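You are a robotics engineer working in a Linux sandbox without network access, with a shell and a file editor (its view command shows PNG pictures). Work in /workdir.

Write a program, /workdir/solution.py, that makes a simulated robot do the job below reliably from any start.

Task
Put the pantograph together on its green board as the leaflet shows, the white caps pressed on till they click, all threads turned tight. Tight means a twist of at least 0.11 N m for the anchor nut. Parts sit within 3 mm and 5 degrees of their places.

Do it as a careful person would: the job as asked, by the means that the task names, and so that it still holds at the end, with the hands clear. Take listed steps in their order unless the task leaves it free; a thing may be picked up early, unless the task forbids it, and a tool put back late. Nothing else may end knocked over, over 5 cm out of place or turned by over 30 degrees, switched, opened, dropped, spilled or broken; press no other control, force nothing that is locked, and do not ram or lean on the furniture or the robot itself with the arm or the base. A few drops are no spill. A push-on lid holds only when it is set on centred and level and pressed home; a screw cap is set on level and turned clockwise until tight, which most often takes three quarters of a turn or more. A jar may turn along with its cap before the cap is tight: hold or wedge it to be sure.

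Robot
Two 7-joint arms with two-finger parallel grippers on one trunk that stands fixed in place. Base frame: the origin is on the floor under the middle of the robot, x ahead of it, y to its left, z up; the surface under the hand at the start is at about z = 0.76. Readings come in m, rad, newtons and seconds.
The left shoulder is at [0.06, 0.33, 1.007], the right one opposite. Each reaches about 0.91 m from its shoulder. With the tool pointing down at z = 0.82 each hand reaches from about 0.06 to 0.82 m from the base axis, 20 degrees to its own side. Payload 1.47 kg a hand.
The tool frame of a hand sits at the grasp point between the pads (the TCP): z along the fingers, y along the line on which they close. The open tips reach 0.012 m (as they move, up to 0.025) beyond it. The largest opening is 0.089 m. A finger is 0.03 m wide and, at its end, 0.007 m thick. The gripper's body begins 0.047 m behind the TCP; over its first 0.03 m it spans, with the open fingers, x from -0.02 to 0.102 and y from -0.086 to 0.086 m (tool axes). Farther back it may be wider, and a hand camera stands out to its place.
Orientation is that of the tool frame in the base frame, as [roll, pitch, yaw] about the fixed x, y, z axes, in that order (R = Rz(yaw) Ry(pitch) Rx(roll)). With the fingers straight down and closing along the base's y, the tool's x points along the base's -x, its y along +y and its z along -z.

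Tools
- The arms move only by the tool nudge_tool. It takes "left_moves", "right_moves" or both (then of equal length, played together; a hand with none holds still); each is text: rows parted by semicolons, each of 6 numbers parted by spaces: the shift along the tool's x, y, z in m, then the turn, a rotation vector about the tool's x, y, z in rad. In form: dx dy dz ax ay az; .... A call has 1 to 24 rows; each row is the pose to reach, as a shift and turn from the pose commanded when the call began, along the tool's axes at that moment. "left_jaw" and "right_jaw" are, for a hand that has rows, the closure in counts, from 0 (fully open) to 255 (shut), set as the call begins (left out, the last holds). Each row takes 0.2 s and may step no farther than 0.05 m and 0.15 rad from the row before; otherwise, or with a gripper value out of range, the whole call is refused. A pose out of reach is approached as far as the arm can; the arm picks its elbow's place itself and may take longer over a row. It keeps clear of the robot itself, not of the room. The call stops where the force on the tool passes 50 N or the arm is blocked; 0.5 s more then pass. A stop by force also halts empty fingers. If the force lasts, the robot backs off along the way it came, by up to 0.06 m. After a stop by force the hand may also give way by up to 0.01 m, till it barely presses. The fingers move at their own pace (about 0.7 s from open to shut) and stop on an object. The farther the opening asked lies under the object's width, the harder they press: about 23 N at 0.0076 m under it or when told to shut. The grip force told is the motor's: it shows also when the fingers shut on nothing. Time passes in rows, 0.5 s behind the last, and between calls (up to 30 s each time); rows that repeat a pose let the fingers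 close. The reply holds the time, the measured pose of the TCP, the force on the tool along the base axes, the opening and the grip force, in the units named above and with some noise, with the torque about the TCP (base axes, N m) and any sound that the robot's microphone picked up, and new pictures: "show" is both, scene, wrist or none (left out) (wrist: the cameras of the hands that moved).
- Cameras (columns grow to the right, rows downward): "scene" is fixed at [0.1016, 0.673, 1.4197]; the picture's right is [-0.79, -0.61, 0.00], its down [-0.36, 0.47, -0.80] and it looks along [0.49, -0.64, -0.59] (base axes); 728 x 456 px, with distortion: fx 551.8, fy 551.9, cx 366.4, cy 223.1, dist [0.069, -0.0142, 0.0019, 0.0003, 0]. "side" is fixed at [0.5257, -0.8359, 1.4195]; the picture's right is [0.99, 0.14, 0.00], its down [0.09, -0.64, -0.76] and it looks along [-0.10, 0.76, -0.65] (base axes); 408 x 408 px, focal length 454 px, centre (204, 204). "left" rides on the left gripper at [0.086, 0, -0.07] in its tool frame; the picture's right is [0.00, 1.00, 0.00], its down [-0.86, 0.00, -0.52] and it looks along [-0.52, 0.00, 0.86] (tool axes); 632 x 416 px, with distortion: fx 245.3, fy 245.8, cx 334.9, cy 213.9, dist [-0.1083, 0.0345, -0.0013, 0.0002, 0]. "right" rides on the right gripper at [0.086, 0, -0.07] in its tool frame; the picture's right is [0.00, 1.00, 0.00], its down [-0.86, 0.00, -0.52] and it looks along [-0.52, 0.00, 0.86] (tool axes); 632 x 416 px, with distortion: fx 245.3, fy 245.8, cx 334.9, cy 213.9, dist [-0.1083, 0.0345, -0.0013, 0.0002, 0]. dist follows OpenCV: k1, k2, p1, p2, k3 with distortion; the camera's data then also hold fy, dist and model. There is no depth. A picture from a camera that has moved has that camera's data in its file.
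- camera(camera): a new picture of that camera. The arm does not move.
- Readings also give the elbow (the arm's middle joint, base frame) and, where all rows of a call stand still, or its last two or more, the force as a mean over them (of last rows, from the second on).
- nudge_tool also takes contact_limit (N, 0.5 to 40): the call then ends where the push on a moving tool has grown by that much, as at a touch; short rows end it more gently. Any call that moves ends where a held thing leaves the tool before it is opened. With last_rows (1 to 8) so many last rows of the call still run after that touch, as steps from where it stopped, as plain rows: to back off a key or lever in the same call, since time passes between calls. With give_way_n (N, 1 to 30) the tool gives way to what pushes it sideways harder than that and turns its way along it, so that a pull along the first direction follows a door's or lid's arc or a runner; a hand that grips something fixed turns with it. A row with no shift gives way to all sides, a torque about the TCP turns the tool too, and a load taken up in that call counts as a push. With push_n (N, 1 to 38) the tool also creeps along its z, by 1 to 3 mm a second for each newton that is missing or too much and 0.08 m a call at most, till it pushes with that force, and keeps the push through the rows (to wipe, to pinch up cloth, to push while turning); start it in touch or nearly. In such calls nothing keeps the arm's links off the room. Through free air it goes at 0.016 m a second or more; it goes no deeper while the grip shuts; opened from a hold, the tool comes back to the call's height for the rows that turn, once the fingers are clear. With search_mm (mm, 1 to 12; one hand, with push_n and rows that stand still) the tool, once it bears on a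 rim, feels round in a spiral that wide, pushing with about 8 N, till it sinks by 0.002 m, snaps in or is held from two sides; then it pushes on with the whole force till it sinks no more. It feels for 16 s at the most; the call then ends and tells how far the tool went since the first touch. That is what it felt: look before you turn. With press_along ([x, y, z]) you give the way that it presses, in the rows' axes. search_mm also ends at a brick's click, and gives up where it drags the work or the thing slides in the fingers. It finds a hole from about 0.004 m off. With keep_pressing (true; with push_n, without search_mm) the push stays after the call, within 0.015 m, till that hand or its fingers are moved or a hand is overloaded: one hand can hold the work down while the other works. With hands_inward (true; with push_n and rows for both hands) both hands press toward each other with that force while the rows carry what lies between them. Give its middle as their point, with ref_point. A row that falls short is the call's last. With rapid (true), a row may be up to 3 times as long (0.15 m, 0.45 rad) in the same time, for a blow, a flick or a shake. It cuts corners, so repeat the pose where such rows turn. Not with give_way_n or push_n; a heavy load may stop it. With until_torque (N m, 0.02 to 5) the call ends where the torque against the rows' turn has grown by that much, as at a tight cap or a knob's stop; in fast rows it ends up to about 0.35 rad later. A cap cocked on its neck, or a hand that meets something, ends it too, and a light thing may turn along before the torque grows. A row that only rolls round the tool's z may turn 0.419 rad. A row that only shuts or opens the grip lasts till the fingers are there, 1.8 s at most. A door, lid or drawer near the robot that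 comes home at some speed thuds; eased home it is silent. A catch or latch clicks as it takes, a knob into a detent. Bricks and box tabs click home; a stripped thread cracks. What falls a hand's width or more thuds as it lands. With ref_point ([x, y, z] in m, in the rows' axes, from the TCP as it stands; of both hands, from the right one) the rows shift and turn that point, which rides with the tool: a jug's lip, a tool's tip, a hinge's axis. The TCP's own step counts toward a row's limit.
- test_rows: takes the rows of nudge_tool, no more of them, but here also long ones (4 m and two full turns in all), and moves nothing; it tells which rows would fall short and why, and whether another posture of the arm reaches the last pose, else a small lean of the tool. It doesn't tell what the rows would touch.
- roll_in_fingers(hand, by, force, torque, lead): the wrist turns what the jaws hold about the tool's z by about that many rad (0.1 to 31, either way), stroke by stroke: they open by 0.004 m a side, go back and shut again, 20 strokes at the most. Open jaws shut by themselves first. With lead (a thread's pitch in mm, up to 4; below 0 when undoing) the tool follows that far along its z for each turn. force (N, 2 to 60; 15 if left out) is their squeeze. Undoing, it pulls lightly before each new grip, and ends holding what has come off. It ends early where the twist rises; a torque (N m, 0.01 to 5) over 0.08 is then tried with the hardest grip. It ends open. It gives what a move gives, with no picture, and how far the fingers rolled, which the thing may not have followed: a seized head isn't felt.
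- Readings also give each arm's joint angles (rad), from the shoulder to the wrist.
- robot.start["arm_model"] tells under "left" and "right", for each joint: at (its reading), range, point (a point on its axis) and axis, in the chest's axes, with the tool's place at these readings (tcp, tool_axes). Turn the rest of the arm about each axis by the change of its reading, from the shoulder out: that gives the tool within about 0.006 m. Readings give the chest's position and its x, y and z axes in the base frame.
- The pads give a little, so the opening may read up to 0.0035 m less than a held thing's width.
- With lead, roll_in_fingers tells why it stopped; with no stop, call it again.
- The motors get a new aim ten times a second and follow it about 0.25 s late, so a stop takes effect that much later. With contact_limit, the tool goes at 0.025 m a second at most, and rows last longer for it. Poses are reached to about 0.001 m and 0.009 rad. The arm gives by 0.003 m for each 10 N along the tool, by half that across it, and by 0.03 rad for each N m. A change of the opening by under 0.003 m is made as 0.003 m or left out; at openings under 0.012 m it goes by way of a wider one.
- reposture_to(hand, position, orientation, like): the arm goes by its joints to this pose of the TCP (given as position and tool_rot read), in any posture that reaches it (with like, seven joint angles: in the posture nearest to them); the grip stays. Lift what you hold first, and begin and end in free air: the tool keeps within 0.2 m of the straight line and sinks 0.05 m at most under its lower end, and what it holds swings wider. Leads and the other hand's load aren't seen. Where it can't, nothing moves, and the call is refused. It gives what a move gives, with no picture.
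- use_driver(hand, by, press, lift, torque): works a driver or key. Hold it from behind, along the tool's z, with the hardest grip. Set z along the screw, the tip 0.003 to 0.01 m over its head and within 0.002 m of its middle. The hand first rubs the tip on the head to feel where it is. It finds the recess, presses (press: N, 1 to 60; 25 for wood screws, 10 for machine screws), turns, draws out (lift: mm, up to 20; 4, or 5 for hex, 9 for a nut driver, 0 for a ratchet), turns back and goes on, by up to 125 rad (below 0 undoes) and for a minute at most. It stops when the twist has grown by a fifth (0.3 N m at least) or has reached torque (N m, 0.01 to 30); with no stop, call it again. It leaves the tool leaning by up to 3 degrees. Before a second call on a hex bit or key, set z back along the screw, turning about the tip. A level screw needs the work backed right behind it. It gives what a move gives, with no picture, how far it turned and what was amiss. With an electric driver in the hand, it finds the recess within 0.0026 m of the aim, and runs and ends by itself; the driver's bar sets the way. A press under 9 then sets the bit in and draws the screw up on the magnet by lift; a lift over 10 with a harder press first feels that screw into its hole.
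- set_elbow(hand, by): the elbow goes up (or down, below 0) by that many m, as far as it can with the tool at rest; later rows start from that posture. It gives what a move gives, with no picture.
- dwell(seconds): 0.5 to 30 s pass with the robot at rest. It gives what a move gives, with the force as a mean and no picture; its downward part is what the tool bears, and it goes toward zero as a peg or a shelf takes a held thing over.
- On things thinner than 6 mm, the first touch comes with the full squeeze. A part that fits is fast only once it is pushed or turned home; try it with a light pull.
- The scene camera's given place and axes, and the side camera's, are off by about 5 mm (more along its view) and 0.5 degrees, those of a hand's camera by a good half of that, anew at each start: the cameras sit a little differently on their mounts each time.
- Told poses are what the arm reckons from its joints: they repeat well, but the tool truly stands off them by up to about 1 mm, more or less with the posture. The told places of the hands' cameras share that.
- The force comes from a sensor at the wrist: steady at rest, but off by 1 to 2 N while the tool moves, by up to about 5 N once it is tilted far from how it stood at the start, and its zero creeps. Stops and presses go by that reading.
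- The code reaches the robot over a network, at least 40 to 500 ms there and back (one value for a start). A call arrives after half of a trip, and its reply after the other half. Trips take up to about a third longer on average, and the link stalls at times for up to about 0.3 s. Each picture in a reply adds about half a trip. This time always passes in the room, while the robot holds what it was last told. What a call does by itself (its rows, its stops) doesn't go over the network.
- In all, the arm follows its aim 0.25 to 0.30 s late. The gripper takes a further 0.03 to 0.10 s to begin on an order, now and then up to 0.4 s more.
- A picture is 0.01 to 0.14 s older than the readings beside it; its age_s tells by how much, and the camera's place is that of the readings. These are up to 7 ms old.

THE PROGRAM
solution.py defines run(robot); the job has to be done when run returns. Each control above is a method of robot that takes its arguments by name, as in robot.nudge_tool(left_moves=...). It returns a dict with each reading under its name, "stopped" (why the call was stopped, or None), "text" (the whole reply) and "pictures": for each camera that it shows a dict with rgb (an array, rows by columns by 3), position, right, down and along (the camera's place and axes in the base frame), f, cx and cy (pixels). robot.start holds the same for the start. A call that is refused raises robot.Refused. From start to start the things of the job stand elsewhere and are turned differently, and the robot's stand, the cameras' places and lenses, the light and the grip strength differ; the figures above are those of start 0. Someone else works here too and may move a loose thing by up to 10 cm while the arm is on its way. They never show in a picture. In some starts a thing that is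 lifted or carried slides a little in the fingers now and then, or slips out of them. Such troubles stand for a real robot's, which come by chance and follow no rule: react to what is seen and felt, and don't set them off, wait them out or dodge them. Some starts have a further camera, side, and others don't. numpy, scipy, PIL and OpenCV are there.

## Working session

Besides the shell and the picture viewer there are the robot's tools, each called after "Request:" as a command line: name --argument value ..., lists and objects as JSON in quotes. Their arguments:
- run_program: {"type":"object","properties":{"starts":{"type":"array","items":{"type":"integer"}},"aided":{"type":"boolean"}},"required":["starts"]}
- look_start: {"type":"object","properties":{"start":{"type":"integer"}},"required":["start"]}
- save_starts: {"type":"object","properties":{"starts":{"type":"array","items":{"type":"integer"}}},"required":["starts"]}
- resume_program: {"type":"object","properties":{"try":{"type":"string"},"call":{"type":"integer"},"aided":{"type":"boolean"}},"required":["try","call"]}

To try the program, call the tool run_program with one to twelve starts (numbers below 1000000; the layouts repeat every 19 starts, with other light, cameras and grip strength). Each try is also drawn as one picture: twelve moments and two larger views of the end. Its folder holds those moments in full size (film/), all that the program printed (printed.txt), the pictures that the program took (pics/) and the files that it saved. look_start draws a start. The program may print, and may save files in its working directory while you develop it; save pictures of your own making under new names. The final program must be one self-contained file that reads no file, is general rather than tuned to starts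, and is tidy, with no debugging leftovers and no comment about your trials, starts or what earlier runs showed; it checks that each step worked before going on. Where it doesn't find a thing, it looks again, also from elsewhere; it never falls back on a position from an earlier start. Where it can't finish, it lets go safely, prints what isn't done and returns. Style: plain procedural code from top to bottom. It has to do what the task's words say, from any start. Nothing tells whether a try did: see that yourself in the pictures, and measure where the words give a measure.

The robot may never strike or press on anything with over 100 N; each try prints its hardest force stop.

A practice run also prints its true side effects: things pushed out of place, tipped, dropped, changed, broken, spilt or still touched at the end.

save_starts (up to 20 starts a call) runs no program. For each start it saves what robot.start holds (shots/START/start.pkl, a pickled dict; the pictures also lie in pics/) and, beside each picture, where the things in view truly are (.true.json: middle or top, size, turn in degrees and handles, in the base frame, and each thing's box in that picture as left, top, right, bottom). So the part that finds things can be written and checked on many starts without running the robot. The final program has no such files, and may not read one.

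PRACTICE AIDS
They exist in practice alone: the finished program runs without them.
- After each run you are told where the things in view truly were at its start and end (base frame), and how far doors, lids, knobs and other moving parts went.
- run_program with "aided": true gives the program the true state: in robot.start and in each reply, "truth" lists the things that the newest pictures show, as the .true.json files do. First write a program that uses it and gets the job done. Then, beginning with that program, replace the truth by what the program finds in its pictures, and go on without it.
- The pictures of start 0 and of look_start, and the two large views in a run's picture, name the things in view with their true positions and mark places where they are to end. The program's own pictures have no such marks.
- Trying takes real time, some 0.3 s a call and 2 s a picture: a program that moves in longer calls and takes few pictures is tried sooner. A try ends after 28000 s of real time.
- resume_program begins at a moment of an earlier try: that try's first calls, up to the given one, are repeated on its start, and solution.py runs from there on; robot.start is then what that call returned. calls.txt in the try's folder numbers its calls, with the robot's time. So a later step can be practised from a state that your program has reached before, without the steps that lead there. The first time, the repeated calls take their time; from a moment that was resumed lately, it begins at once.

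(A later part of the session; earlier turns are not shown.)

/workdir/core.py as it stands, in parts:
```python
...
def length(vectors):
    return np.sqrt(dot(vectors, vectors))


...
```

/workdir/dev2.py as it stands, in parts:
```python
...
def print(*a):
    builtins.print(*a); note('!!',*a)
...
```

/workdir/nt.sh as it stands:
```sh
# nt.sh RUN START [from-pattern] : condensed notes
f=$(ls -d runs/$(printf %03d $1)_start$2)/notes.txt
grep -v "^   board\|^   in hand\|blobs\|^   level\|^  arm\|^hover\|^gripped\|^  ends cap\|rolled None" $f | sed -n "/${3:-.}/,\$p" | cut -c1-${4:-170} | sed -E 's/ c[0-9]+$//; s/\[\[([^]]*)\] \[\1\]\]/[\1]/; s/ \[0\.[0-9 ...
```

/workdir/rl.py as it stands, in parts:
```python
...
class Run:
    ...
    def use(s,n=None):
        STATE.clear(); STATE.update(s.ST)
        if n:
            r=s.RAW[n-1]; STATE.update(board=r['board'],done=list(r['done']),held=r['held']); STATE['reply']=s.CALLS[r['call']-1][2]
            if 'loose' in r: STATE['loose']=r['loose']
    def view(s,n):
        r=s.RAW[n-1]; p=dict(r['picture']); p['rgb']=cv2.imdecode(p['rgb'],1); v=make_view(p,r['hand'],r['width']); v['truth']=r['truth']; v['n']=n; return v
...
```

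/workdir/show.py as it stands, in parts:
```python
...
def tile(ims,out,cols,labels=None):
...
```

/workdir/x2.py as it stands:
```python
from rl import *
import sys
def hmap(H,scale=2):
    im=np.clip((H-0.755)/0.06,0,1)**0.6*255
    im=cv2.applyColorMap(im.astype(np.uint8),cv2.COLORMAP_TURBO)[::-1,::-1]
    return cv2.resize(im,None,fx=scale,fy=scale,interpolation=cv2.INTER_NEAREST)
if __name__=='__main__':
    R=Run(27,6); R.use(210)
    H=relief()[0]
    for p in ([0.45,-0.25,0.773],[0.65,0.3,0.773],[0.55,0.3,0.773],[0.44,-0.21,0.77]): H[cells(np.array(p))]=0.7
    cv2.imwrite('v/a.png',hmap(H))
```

View /workdir/v/a.png

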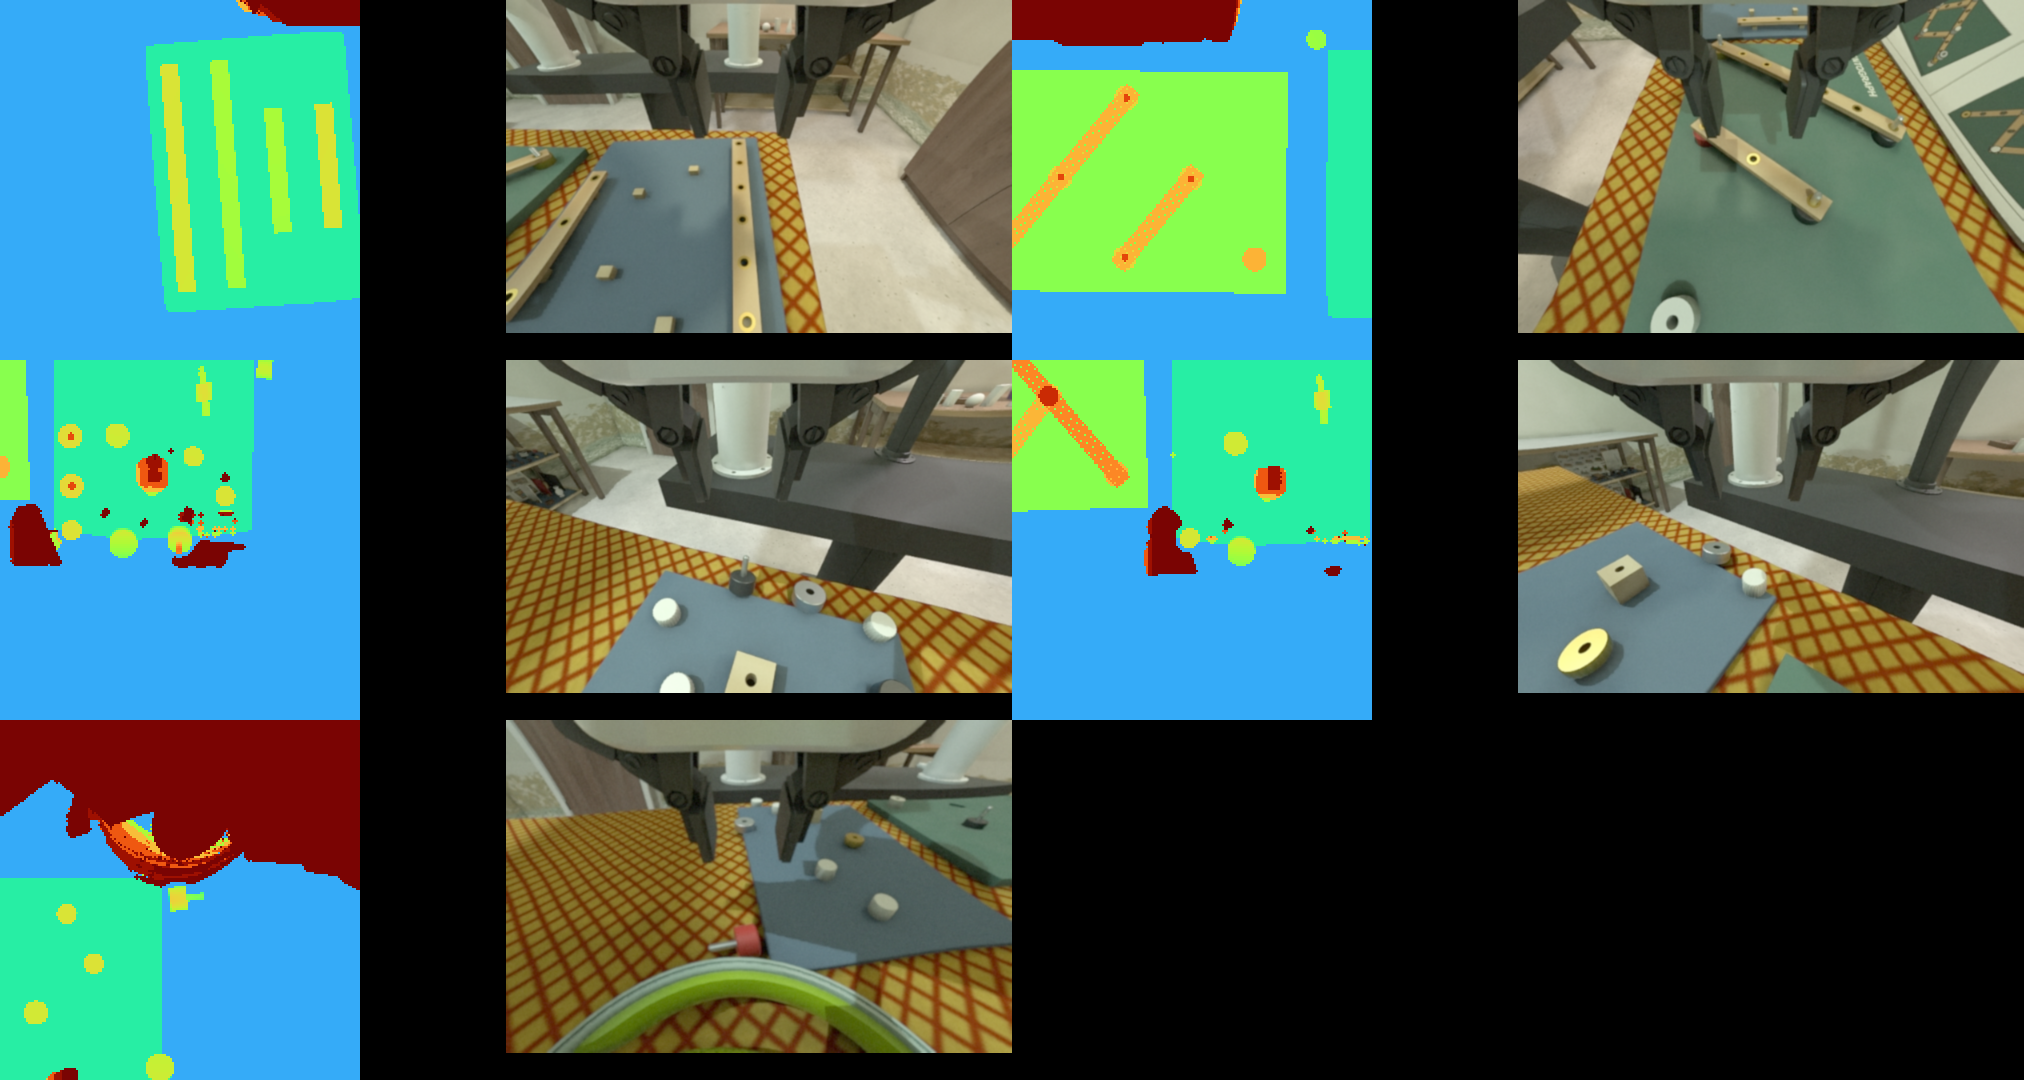

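```bash
cd /workdir && grep "ends holder\|inspect holder" runs/029_start9/notes.txt | cut -c1-100; grep "^hover\|^gripped\|in hand" runs/029_start4/notes.txt | awk -F'#' '{split($2,a," "); if(a[1]>=58&&a[1]<=63)print}'; bash nt.sh 29 4 "would not" 330 | head -24 | cut -c1-330; cat > x.py <<'EOF'
from why import *
R=Run(29,4); ims=[]
for n in (59,60,61,70):
    R.use(n); v=R.view(n); ims.append(pic(v,0.6)[::-1,::-1].copy()); print(n,[(t['name'],t['centre'],t['tilt']) for t in v['truth'] if length(np.array(t['centre'])-v['tool'])<0.08])
tile(ims,'v/a.png',2)
EOF
python3 x.py
```

```text
  ends holder [0.37 -0.44] #238 c408
  ends holder [-11.72] #238 c408
inspect holder 1.03 [0.481 -0.271 0.773] 90.49 [0.13 0.13 0.13 0.13 0.13] #238 c408
  ends holder [-0.10 0.03] #245 c423
  ends holder [7.38] #245 c423
inspect holder 1.04 [0.456 -0.181 0.773] 89.84 [0.13 0.13 0.13 0.13 0.13] #245 c423
  ends holder [-0.36 0.46] #252 c439
  ends holder [1.87] #252 c439
inspect holder 1.03 [0.457 -0.181 0.774] 90.72 [0.13 0.13 0.13 0.13 0.13] #252 c439
  ends holder [0.04 -0.02] #259 c459
  ends holder [16.73] #259 c459
inspect holder 1.07 [0.454 -0.183 0.774] 90.63 [0.13 0.13 0.13 0.13 0.13] #259 c459
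hover foot [-0.1 -0.2 -0.1] 0.78 #58 c87
gripped foot [0.0 -0.0 0.7] 0.78 21.80 28.0 #59 c89
   in hand [-0.4 0.0 -0.3] [-0.0 -38.8 -0.1] 0.55 #60 c91
   in hand [0.4 0.0 0.4] [0.0 -1.3 -0.0] 0.00 #61 c92
   in hand [0.6 0.0 0.6] [0.0 -1.8 -0.0] 0.00 #62 c96
   in hand [0.8 0.0 0.7] [0.0 -2.3 -0.0] 0.02 #63 c100
!! foot right: the foot would not go on #76
survey board 0.95 #89
  found [[short [0.651 0.243 0.777] 1.48 0] [short [0.651 0.293 0.777] 1.47 1] [long [0.652 0.393 0.777] 1.44 1] [long [0.651 0.343 0.777] 1.42 0] [cap [0.71 -0.19 0.773] 1.26 0] [cap [0.646 -0.218 0.773] 1.25 0] [tracer [0.754 -0.315 0.773] 1.20 0] [cap [0.559 -0.183 0.773] 1.19 0] [cap [0.632 -0.364 0.773] 1.16 0] [foot [0.611
check foot right [-0.4 0.4 -2.7] 4.06 0.22 0.00 #92
inspect foot 1.01 [0.61 -0.175 0.773] 1.59 #95
PLAN foot right right 0.65 [0.0 0.0 23.9] 0.00 30.00 0.00 553.70 #95
   touch [0.1 0.2 -1.0] [0.4 0.5 1.6] #99check foot right [-0.5 -0.5 -0.6] 1.69 0.66 0.65 #102
inspect tracer 1.11 [0.753 -0.315 0.773] 0.99 #105
PLAN foot tracer right 0.75 [9.5 0.0 23.9] 0.00 30.00 0.00 610.70 #105
!! foot tracer: a part slipped out of the right hand #107
survey board 0.94 #119
  found [[long [0.651 0.343 0.777] 1.49 0] [short [0.651 0.243 0.777] 1.49 3] [short [0.651 0.293 0.778] 1.48 1] [long [0.651 0.393 0.777] 1.40 1] [cap [0.645 -0.218 0.773] 1.26 1] [cap [0.709 -0.19 0.773] 1.25 1] [cap [0.631 -0.364 0.773] 1.24 0] [tracer [0.629 -0.077 0.779] 1.22 0] [nut [0.694 -0.252 0.775] 1.21 0] [cap [0.558
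check foot tracer [-0.3 -0.4 0.3] 5.21 0.20 0.00 #122
inspect tracer 1.08 [0.629 -0.077 0.779] 1.47 #125
PLAN foot tracer right 0.65 [0.0 0.0 23.9] 0.00 30.00 0.00 727.10 #125
   touch [0.2 0.2 3.5] eased -2.27 #129
check foot tracer [-0.0 -0.4 -0.5] 1.52 0.76 0.83 #132
inspect long 0.83 [0.651 0.343 0.777] 0.21 #135
PLAN arm 1 left 0.23 [29.9 0.0 24.6] 4.99 -37.78 0.00 792.60 #135
   touch [0.3 -0.0 0.6] [0.0 -0.3 0.5] #139check arm 1 [[0.1 0.0 0.5] [0.1 -0.0 0.5]] 0.37 0.71 0.79 #142
inspect short 0.80 [0.65 0.243 0.777] 0.73 #145
PLAN arm 2 left 0.00 [0.0 0.0 19.5] 0.11 -37.94 0.00 845.30 #145
   touch [0.348 0.033 0.758] [0.4 -0.1 0.5] #149check arm 2 [[0.0 -0.1 0.9] [-0.0 -0.2 1.0]] 0.94 0.73 0.86 #152
inspect long 0.81 [0.651 0.393 0.777] 0.55 #155
59 [('pivot foot', [0.611, -0.174, 0.782], 1), ('pivot cap', [0.558, -0.182, 0.772], 0), ('pivot cap', [0.645, -0.217, 0.772], 0)]
60 [('pivot foot', [0.659, -0.038, 0.823], 1)]
61 [('setting board', [0.654, 0.027, 0.778], 0), ('pivot foot', [0.655, -0.04, 0.785], 18)]
70 [('setting board', [0.654, 0.027, 0.778], 0), ('pivot foot', [0.655, -0.04, 0.785], 19)]
```

View /workdir/v/a.png

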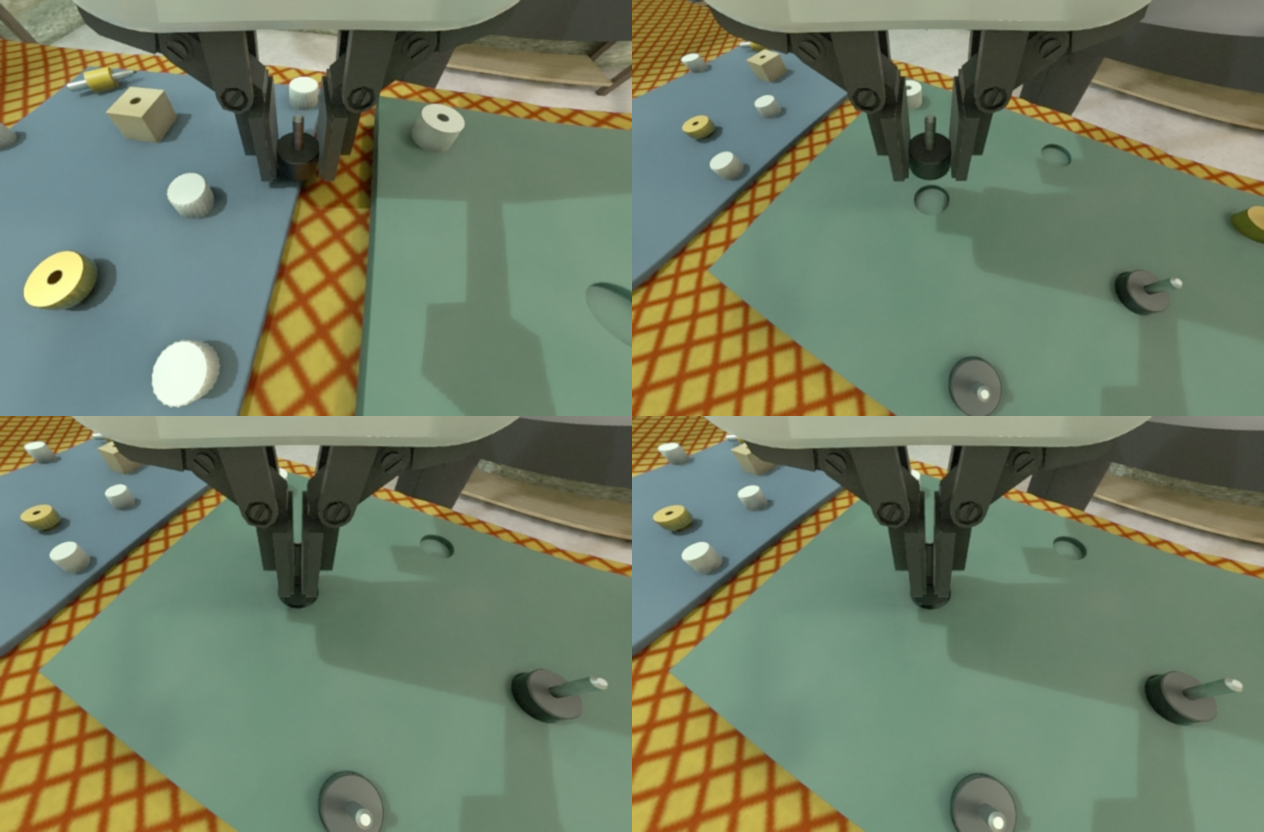

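```bash
cd /workdir && ls && wc -l src/* && cat build.py && cat src/00_head.py src/10_arm.py
```

```text
ba.py
ba1.py
ba2.py
ba_cam.pkl
ba_tool.pkl
bias.py
build.py
calls.py
col.pkl
core.py
dev.py
dev2.py
ds.py
e1.py
e2.py
ed.py
geo.py
held.py
hold.pkl
hold2.py
hold3.py
hold4.py
holdp.pkl
k1.pkl
k2.pkl
kin.py
leaf.py
lib0.py
miss.py
nt.sh
off.py
old_40_setup.py
out.txt
pics
pr.sh
rl.py
runs
sheet.py
shots
show.py
solution.py
src
start0
t.py
t2.py
t3.py
t4.py
tmp_stop.py
v
vw.py
why.py
x.py
x2.py
x3.py
x4.py
  139 src/00_head.py
  176 src/10_arm.py
  144 src/20_camera.py
   43 src/25_colour.py
  133 src/30_board.py
  119 src/50_parts.py
  210 src/55_find.py
  214 src/60_relief.py
  187 src/65_survey.py
  194 src/70_plan.py
  229 src/80_handle.py
   83 src/90_run.py
 1871 total
import glob,sys,re
s=''.join(open(f).read() for f in sorted(glob.glob('/workdir/src/*.py')))
open('/workdir/core.py','w').write(s)
if sys.argv[1:]==['final']:
    s=''.join(l for l in s.splitlines(True) if not l.rstrip().endswith('#D'))
else:
    for f in sys.argv[1:]: s+='\n\n'+open(f).read()
open('/workdir/solution.py','w').write(s.rstrip()+'\n')
"""Put the pantograph together on its board, in the order of the leaflet.

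Each hand first calibrates its camera on the board. Every part is then looked for,
stood upright if need be, carried to its place, fitted by sight and touch, and checked.
Lengths are in metres and angles in radians, in the robot's base frame.
"""
from functools import lru_cache
from itertools import product

import cv2
import numpy as np
from scipy import ndimage
from scipy.spatial.transform import Rotation

MM = 0.001
UP = np.array([0.0, 0.0, 1.0])
HANDS = ("left", "right")
OTHER = {"left": "right", "right": "left"}

# The board, in its own frame: the origin in the middle of its top, x towards the lettering.
BOARD_HALF = np.array([110, 160]) * MM
BOARD_THICK = 12 * MM
MAT_THICK = 6 * MM
TABLE_Z = 0.76
LEVELS = TABLE_Z + np.array([0, MAT_THICK, BOARD_THICK])
SPOTS = {name: np.array([x, y, 0]) * MM for name, (x, y) in {
    "anchor": (-77, 130), "left": (3, 65), "top": (83, 0),
    "right": (3, -65), "tracer": (-77, 0), "boss": (-77, -130)}.items()}
RECESSES = ("left", "top", "right", "tracer")
RECESS_RADIUS = 11.65 * MM
RECESS_DEPTH = 5 * MM
POST_RADIUS = 11.3 * MM
ANCHOR_HEIGHT = 9.5 * MM
BOSS_HEIGHT = 14.7 * MM
POSTS = {"anchor": [(0, 9 * MM, 11 * MM), (9 * MM, 25 * MM, 2.4 * MM)], "boss": [(0, 14 * MM, 11 * MM)]}

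# The leaflet's steps in order: the part, the spots it goes on, and the height of its middle.
STEPS = {"foot left": ("foot", ["left"], 2), "foot top": ("foot", ["top"], 2),
         "foot right": ("foot", ["right"], 2), "foot tracer": ("tracer", ["tracer"], 2),
         "arm 1": ("long", ["anchor", "left", "top"], 11.5), "arm 2": ("short", ["tracer", "right"], 11.5),
         "arm 3": ("long", ["boss", "right", "top"], 16.7), "arm 4": ("short", ["tracer", "left"], 16.7),
         "cap left": ("cap", ["left"], 25.7), "cap top": ("cap", ["top"], 25.7),
         "cap right": ("cap", ["right"], 25.7), "cap tracer": ("cap", ["tracer"], 25.7),
         "nut": ("nut", ["anchor"], 22.5), "holder": ("holder", ["boss"], 27.1), "ring": ("ring", ["boss"], 40.6)}

# The hand, in the tool frame.
CAMERA_AT = np.array([0.086, 0.0, -0.07])
CAMERA_AXES = np.array([[0, 1, 0], [-0.85599, 0, -0.51699], [-0.51699, 0, 0.85599]])
FULL_OPENING = 0.0888

STATE = {}
note = keep = lambda *a: None  #D


class Setback(Exception):
    """A step did not go as planned; the text says how."""


class Shortfall(Setback):
    """A hand did not get to a pose."""


# ---------------------------------------------------------------- geometry

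def dot(a, b):
    return np.einsum("...k,...k->...", a, b)


def cross(a, b):
    return np.stack([a[..., i] * b[..., j] - a[..., j] * b[..., i] for i, j in ((1, 2), (2, 0), (0, 1))], -1)


def length(vectors):
    return np.sqrt(dot(vectors, vectors))


def unit(vectors):
    return vectors / (length(vectors)[..., None] + 1e-12)


def turn(vector):
    return cv2.Rodrigues(np.asarray(vector, float))[0]


def turn_of(matrix):
    return Rotation.from_matrix(matrix).as_rotvec()


def nearest_turn(matrix):
    u, _, vt = np.linalg.svd(matrix)
    return u @ vt


def swing(a, b):
    """The shortest rotation vector that takes the direction a to b."""
    axis = cross(a, b)
    return unit(axis) * np.arctan2(length(axis), a @ b)


def flat(angle):
    return np.stack([np.cos(angle), np.sin(angle), np.zeros_like(angle, float)], -1)


def bearing(vector):
    return np.arctan2(vector[..., 1], vector[..., 0])


def wrap(angle):
    return (angle + np.pi) % (2 * np.pi) - np.pi


def tool_axes(heading, lean=0.0):
    """Fingers down, camera side towards the heading; a lean swings the fingers that way."""
    return turn(UP * heading) @ turn([0, -lean, 0]) @ np.diag([1.0, -1.0, -1.0])


def compose(outer, inner):
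    """A pose is a place and a matrix of axes. This is the inner pose, carried by the outer one."""
    return outer[0] + outer[1] @ inner[0], outer[1] @ inner[1]


def invert(pose):
    return -pose[0] @ pose[1], pose[1].T


def box_corners(box):
    return np.array([[x, y, z] for x in box[0] for y in box[1] for z in box[2]])


def robust_step(rows, wanted, weights, prior_rows, prior_wanted, scale):
    """Reweighted least squares; also returns which equations are met, and the normal matrix."""
    step = np.zeros(rows.shape[1])
    for _ in range(4):
        trust = weights ** 2 / (1 + ((wanted - rows @ step) * weights / scale) ** 2)
        normal = (rows.T * trust) @ rows + prior_rows.T @ prior_rows
        step = np.linalg.solve(normal, (rows.T * trust) @ wanted + prior_rows.T @ prior_wanted)
    return step, np.abs(wanted - rows @ step) * weights < 2 * scale, normal


# ---------------------------------------------------------------- the arms

def read_arm(start, hand):
    model = start["arm_model"][hand]
    chest = np.array(start["chest position"], float)
    axes = np.array(start["chest axes"], float)
    return {"at": np.array(model["at"]), "range": np.array(model["range"]),
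            "points": np.array(model["point"]) @ axes + chest,
            "axes": unit(np.array(model["axis"]) @ axes),
            "tcp": np.array(model["tcp"]) @ axes + chest,
            "tool": nearest_turn((np.array(model["tool_axes"]) @ axes).T)}


def forward(hand, joints):
    """The tool's pose, and a point and the axis of each joint."""
    arm = STATE["arm"][hand]
    rotation, shift, points, axes = np.eye(3), np.zeros(3), [], []
    for point, axis, angle in zip(arm["points"], arm["axes"], joints - arm["at"]):
        points.append(rotation @ point + shift)
        axes.append(rotation @ axis)
        step = turn(axes[-1] * angle)
        rotation, shift = step @ rotation, step @ (shift - points[-1]) + points[-1]
    return rotation @ arm["tcp"] + shift, rotation @ arm["tool"], np.array(points), np.array(axes)


def inverse(hand, place, axes, joints):
    """Joint angles near the given ones for a pose, and by how much it is missed."""
    for _ in range(25):
        tcp, tool, points, spins = forward(hand, joints)
        miss = np.r_[place - tcp, 0.3 * cv2.Rodrigues(axes @ tool.T)[0].ravel()]
        if length(miss) < 2e-4:
            break
        jacobian = np.r_[cross(spins, tcp - points).T, 0.3 * spins.T]
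        step = jacobian.T @ np.linalg.solve(jacobian @ jacobian.T + 2e-4 * np.eye(6), miss)
        joints = joints + step * min(1.0, 0.5 / np.abs(step).max())
    return joints, length(miss)


def shoulder(hand):
    return STATE["arm"][hand]["points"][0]


def outward(hand, place):
    return bearing(place - shoulder(hand))


def elbow_up(hand, place, axes):
    """The joint angles for a pose with the elbow up, and by how much the pose is missed."""
    heading, side = outward(hand, place - 0.25 * axes[:, 2]), STATE["arm"][hand]["axes"][0][2]
    seed = np.array([side * heading, 0.4, 0, 1.6, 0, 1.1, -side * wrap(bearing(axes[:, 0]) - heading)])
    joints, miss = inverse(hand, place, axes, seed)
    return np.r_[joints[:6], wrap(joints[6])], miss


def strain(hand, place, axes):
    """How near the arm is at a pose to an end stop, a straight elbow or a straight wrist: 0 at ease, 1 too near."""
    (joints, miss), (low, high) = elbow_up(hand, place, axes), STATE["arm"][hand]["range"].T
    room = min((joints - low).min() - 0.25, (high - joints).min() - 0.25,
               joints[3] - 0.62, joints[5] - 0.2, 2.5 - abs(joints[6]))
    return np.clip(1 - room / 0.2, 0, 1) if miss < MM else 1


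def reading(hand, name):
    return np.array(STATE["reply"][f"{hand}_{name}"], float)


def tool_pose(hand):
    return reading(hand, "position"), Rotation.from_euler("xyz", reading(hand, "tool_rot")).as_matrix()


def opening(hand):
    return float(reading(hand, "grip_width"))


def jaw_counts(width):
    widths = [0.0, 0.0076, 0.016, 0.0229, 0.0328, 0.0441, 0.0668, FULL_OPENING]
    return int(round(np.interp(width, widths, [255, 230, 210, 190, 160, 128, 64, 0])))


def tip_reach(width):
    """How far the fingertips stand beyond the TCP; they move on an arc."""
    return np.sqrt(0.055 ** 2 - (0.03547 - (FULL_OPENING - width) / 2) ** 2) - 0.03004


def forget_aim(hand, count=1):
    STATE["aim"][hand] = (*tool_pose(hand), count)


def send(hand, poses, width=None, **options):
    """One call through a list of poses. The commanded pose, which the rows start from,
    is not told, so it is kept as a running mean of where the tool lands when it is free."""
    start, frame, count = STATE["aim"][hand]
    rows = [np.r_[(place - start) @ frame, turn_of(frame.T @ axes)] for place, axes in poses]
    options[f"{hand}_moves"] = "; ".join(" ".join(f"{v:.5f}" for v in row) for row in rows)
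    if width is not None:
        options[f"{hand}_jaw"] = jaw_counts(width)
    reply = STATE["reply"] = STATE["robot"].nudge_tool(**options)
    STATE["clicks"] += "snap" in reply["text"] or "click" in reply["text"]
    (place, axes), (landed, landed_axes) = poses[-1], tool_pose(hand)
    off, twist = landed - place, turn_of(landed_axes @ axes.T)
    free = length(reading(hand, "wrist_force") - STATE["tare"][hand]) < 2.5
    if "push_n" in options or count == 0:
        forget_aim(hand, int(free and length(rows[-1][:3]) > 0.02))
    elif reply["stopped"]:
        forget_aim(hand)
    elif length(off) > 12 * MM or length(twist) > 0.08:
        forget_aim(hand)
        raise Shortfall(f"the {hand} hand fell short of a pose")
    else:
        moved, turned = free and length(rows[-1][:3]) > 3 * MM, free and length(rows[-1][3:]) > 0.03
        gain = 1 / (count + 1)
        STATE["aim"][hand] = (place + off * gain * moved, turn(twist * gain * turned) @ axes,
                              min(count + moved, 7))
    if "held thing" in (reply["stopped"] or ""):
        STATE["held"] = None
        raise Setback(f"a part slipped out of the {hand} hand")
    if reply["stopped"] and "contact_limit" not in options:
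        raise Setback(f"the {hand} hand was stopped: {reply['stopped']}")
    return reply


def path_to(hand, place, axes, step=0.04):
    """Poses on a straight line; the wrist rolls the way that keeps off its end stop."""
    start, frame, _ = STATE["aim"][hand]
    tip = swing(frame[:, 2], axes[:, 2])
    roll = turn_of((turn(tip) @ frame).T @ axes)[2]

    def between(share):
        return start + (place - start) * share, turn(tip * share) @ frame @ turn(UP * roll * share)

    if length(place - start) > 0.03 or abs(roll) > 0.2:
        joints = reading(hand, "joint angles")
        for share in np.linspace(0.2, 1, 5):
            joints = inverse(hand, *between(share), joints)[0]
        _, tool, _, spins = forward(hand, joints)
        roll += (wrap(joints[6]) - joints[6]) * np.sign(spins[6] @ tool[:, 2])
    count = int(max(length(place - start) / step, np.hypot(length(tip), roll) / 0.14)) + 1
    return [between((k + 1) / count) for k in range(count)]


def follow(hand, poses, width=None, settle=0, **options):
    """Go through any number of poses; a picture, if asked for, is taken at the last."""
    poses = poses + poses[-1:] * settle
    while True:
        batch, poses = poses[:22], poses[22:]
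        reply = send(hand, batch, width, **{k: v for k, v in options.items() if k != "show" or not poses})
        if reply["stopped"] or not poses:
            return reply


def move(hand, place, axes=None, step=0.04, **options):
    """A straight move that must not meet anything, unless it is given a contact limit."""
    axes = STATE["aim"][hand][1] if axes is None else axes
    return follow(hand, path_to(hand, place, axes, step), **options)


def rise(hand, by, **options):
    return move(hand, STATE["aim"][hand][0] + UP * by, step=0.008, **options)


def feel_down(hand, place, axes, force, step=2 * MM, above=UP):
    """Go straight down on a place until the tool is there or is pushed back. Tells whether it was."""
    heights = np.arange(0, max((STATE["aim"][hand][0] - place) @ above, step) - step / 2, step)[::-1]
    poses = [(place + above * height, axes) for height in heights]
    return bool(follow(hand, poses, settle=2, contact_limit=force)["stopped"])


def hold_still(hand, rows=2, width=None, **options):
    return send(hand, [STATE["aim"][hand][:2]] * rows, width, **options)


def tare(hand):
    """Take the force of a hand at rest in free air as its zero."""
    STATE["tare"][hand] = reading(hand, "wrist_force")
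```

```bash
cd /workdir && cat src/70_plan.py
```

```text
# ---------------------------------------------------------------- choosing a grip

SLACK = 11 * MM
HOVER = 0.04
SPINS = np.array([turn(UP * angle) for angle in np.arange(24) * np.pi / 12])
HALF_TURN = SPINS[[0, 12]]
# How far above its seat the fingers may have to leave a part, which then drops in.
DROP = {"holder": 8 * MM, "ring": 3 * MM}


def on_edge(kind, pose):
    return kind in ARM_HALF and abs(pose[1][2, 1]) > abs(pose[1][2, 2])


def grip_width(kind, pose):
    return 2 * (ARM_HALF[kind][1 + on_edge(kind, pose)] if kind in ARM_HALF else SHAPES[kind][0][2])


def grip_frames(kind, pose):
    """The frames of a part along whose y the fingers can close."""
    if kind in ARM_HALF:
        x = pose[1][:, 0]
        return turn(UP * bearing(x)) @ turn([0, -np.arcsin(x[2]), 0]) @ HALF_TURN
    return turn(UP * bearing(pose[1][:, 2])) @ turn([0, tilt_of(pose), 0]) @ SPINS


@lru_cache
def holds(kind, width):
    """The ways to hold a part, as its pose in the tool frame, the firmest first."""
    is_arm = kind in ARM_HALF
    half = ARM_HALF[kind][2 - (width < 0.01)] if is_arm else SHAPES[kind][0][1]
    reach = ARM_HALF[kind][0] if is_arm else 0
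    ways = []
    for lean, aside, depth, along in product(np.radians(np.arange(-180, 180, 5)), np.array([0, -5, 5, -9.5, 9.5]) * MM,
                                             np.array([5.5, 4.5, 3, 2, 1, 0, -1]) * MM,
                                             np.array([0, -30, 30, -55, 55, -80, 80]) * MM):
        if abs(along) > 0.75 * reach or (is_arm and (aside or abs(lean) > 0.7)):
            continue
        # Towards its ends an arm lies on cleats, which the fingers must stay above.
        if abs(along) > 0.3 * reach and depth + 0.015 * abs(np.sin(lean)) > half:
            continue
        axes, middle = tool_axes(0, lean).T, np.array([aside, 0, tip_reach(width) - depth])
        line = middle + np.linspace(-half, half, 20)[:, None] * axes[:, 2]
        covered = np.mean((np.abs(line[:, 0]) < 0.0145) & (line[:, 2] < tip_reach(width) - 0.5 * MM))
        if covered >= 0.4:
            cost = 1.2 * (1 - covered) + 10 * abs(aside) + 5 * abs(along) + 25 * (5.5 * MM - depth)
            ways.append((cost, (middle - along * axes[:, 0], axes)))
    return sorted(ways, key=lambda way: way[0])


def is_shunned(hand, places, axes):
    """Which of these tool poses are like one where this hand has been hindered before."""
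    shunned = np.zeros(len(places), bool)
    for who, place, frame in STATE["shunned"]:
        shunned |= (who == hand) & (length((places - place)[:, :2]) < 0.02) & ((axes * frame).sum((1, 2)) > 2.85)
    return shunned


def best_stance(hand, choices, hold, width, maps, bound):
    """Of several poses of a part, the one where the hand holds it most at ease and with the most room.
    Returns its cost, the part's pose and the tool's, or None if there is none under the bound."""
    origins, frames, costs, drop = choices
    axes = frames @ hold[1].T
    places = origins - axes @ hold[0]
    lean = np.arccos(np.clip(-axes[:, 2, 2], -1, 1))
    stretch = length(places + UP * HOVER - 0.25 * axes[:, :, 2] - shoulder(hand))
    roll = wrap(bearing(cross(axes[:, :, 1], -UP)) - outward(hand, places))
    costs = (costs + 1.2 * lean ** 2 + 0.5 * np.abs(axes[:, 2, 1]) + 0.03 * roll ** 2
             + 8 * np.maximum(stretch - 0.69, 0) + is_shunned(hand, places, axes))
    keep = np.flatnonzero((lean < 1.06) & (stretch < 0.735) & (costs < bound))
    fingers, body = hand_points(width, width + SLACK)
    lift = np.maximum(lift_needed(maps[1], places[keep], axes[keep], fingers) + 0.7 * MM, 0)
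    keep, lift = keep[lift <= drop], lift[lift <= drop]
    places, axes = places[keep] + UP * lift[:, None], axes[keep]
    costs = costs[keep] + 50 * lift
    for heights, points, room, cost in ((maps[2], fingers, 0, 0.3), (maps[3], fingers, 0, 0.1), (maps[1], body, 2 * MM, 99),
                                        (maps[3], body, 5 * MM, 2), (maps[4], body, 10 * MM, 0.4)):
        costs += cost * (lift_needed(heights, places, axes, points) > -room)
    best = None
    for index in np.argsort(costs)[:8]:
        if costs[index] < bound and (high := strain(hand, places[index] + UP * 0.05, axes[index])) < 1:
            worst = max(high, strain(hand, places[index], axes[index]))
            if worst < 1 and costs[index] + 0.5 * worst < bound:
                bound = costs[index] + 0.5 * worst
                best = bound, (origins[keep[index]], frames[keep[index]]), (places[index], axes[index])
    return best


def plan_carry(part, starts, ends, hands, bound, straight=False):
    """The best way for one of these hands to take a part from one of the starts to one of the ends, or None."""
    kind, width, maps, best = part["kind"], grip_width(part["kind"], part["pose"]), relief(without=part), None
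    for (cost, hold), hand in product(holds(kind, width), hands):
        tilts = [-(choices[1][:, 2] @ hold[1][2]).min() for choices in (starts, ends)]
        if min(tilts) < (0.9999 if straight else 0.48) or cost + 1.2 * sum(np.arccos(np.minimum(tilts, 1)) ** 2) > bound:
            continue
        start = best_stance(hand, starts, hold, width, maps, bound - cost)
        end = start and best_stance(hand, ends, hold, width, maps, bound - cost - start[0])
        if end:
            bound = cost + start[0] + end[0]
            best = {"hand": hand, "part": part, "hold": hold, "width": width, "start": start[1], "end": end[1],
                    "end tool": end[2], "drop": compose(end[2], hold)[0][2] - end[1][0][2], "cost": bound}
    return best


def choices_of(poses, drop=0.0):
    """Entries of an origin, a frame and a cost as three arrays, and how far over them the part may be let go."""
    return *map(np.array, zip(*poses)), drop


def as_it_lies(part):
    return choices_of((part["pose"][0], frame, 0) for frame in grip_frames(part["kind"], part["pose"]))


def on_its_seat(step):
    kind, (origin, frame) = STEPS[step][0], seat(step)
    return choices_of(((origin, way, 0) for way in (frame @ HALF_TURN if kind in ARM_HALF else SPINS)),
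                      DROP.get(kind, 0.5 * MM))


def plan_fitting(step, part, bound):
    """A way to take a part straight to its seat. A tilted one is better stood up first, but the holder can't stand."""
    kind, pose = part["kind"], part["pose"]
    if on_edge(kind, pose) or (kind in SHAPES and kind != "holder" and tilt_of(pose) > 0.01):
        return None
    return plan_carry(part, as_it_lies(part), on_its_seat(step), HANDS, bound, straight=kind == "nut")


def free_spots(step, part, hands, count):
    """A few poses on the mats and the board with room for this part, near it and in these hands' reach."""
    kind, heights = part["kind"], relief(without=part)[0]
    stamp(heights, STEPS[step][0], seat(step))
    grid = plane_grid(STATE["home"], MAP_HALF - 1e-6, 0, CELL)
    for name in RECESSES:
        heights[length((grid - board_point(SPOTS[name]))[..., :2]) < RECESS_RADIUS] += MM
    room = sum(ndimage.distance_transform_edt(np.abs(heights - level) < 0.3 * MM) for level in LEVELS[1:]) * CELL
    points = (grid + UP * heights[..., None])[::4, ::4][room[::4, ::4] > 0.011]
    half = ARM_HALF[kind][0] - 0.008 if kind in ARM_HALF else 0
    radius = 0.008 if kind in ARM_HALF else 0.018 if kind == "holder" else SHAPES[kind][0][2]
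    spots = []
    for spin in SPINS[:12] if half else SPINS[:1]:
        clear = room[cells(points[:, None] + np.linspace(-half, half, 15)[:, None] * spin[:, 0])].min(1) - radius
        costs = 25 * np.maximum(0.024 - clear, 0) + 0.5 * length(points - part["pose"][0]) + 99 * (clear < 4 * MM)
        for hand in hands:
            costs += 6 * np.maximum(np.abs(length((points - shoulder(hand))[:, :2]) - 0.51) - 0.14, 0)
        for _ in range(1 if half else count):
            index = costs.argmin()
            spots.append((costs[index], points[index], spin))
            costs[length(points - points[index]) < 2.8 * radius] = np.inf
    return sorted(spots, key=lambda spot: spot[0])[:count]


def nearer_hand(point):
    return min(HANDS, key=lambda hand: length(point - shoulder(hand)))


def put_aside(step, part, hands, lying=False):
    """Poses in which to leave a part on a free spot. One that is let go a little tilted rights itself,
    and so does an arm that was on its edge."""
    kind, edge = part["kind"], on_edge(part["kind"], part["pose"])
    if kind in ARM_HALF:
        tilts = [(0.5, 0, 0), (-0.5, 0, 0)] if edge else [(0, 0, 0)]
    else:
        angles = [np.pi / 2] if lying else [0, 0.26] if kind == "nut" else [0, 0.26, 0.44]
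        tilts = {(0, angle * side, 0) for angle in angles for side in (1, -1)}
    poses = []
    for (cost, point, spin), tilt in product(free_spots(step, part, hands, 7 if lying else 3), tilts):
        for frame in (spin @ HALF_TURN if kind in ARM_HALF else SPINS[::2 - lying]) @ turn(tilt):
            height = ARM_HALF[kind][2 - edge] if kind in ARM_HALF else depth_below(kind, frame[:, 2])
            poses.append((point + UP * height, frame, cost + abs(tilt[1]) * (not lying)))
    return choices_of(poses, 9 * MM)


def plan_laying_ready(step, part, hand):
    """A part is turned upright by a hand that leans far over as it takes it. This is a way
    to lay it where there is room for that, and pointing so that this hand can do it."""
    rests = put_aside(step, part, {hand, nearer_hand(part["pose"][0])}, lying=True)
    goal = on_its_seat("holder") if part["kind"] == "holder" else put_aside(step, part, {hand})
    later = plan_carry(part, (*rests[:3], 0), goal, [hand], 6)
    if not later:
        return None
    ends = choices_of(((later["start"][0], frame, later["cost"]) for frame in later["start"][1] @ HALF_TURN), rests[3])
    return plan_carry(part, as_it_lies(part), ends, HANDS, 12)


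def plan_set_down(step, part):
    """A way to stand a part up, to bring it into the reach of the hand nearer its seat, or else to lay it ready."""
    kind, plans = part["kind"], []
    relay = kind in (*ARM_HALF, "nut") or tilt_of(part["pose"]) < 0.01
    for hand in HANDS * (kind != "holder"):
        ends = put_aside(step, part, {hand, nearer_hand(seat(step)[0]) if relay else hand})
        plans.append(plan_carry(part, as_it_lies(part), ends, [hand], 7))
    if kind in SHAPES and not any(plans):
        plans = [plan_laying_ready(step, part, hand) for hand in HANDS]
    return min(filter(None, plans), key=lambda plan: plan["cost"], default=None)
```

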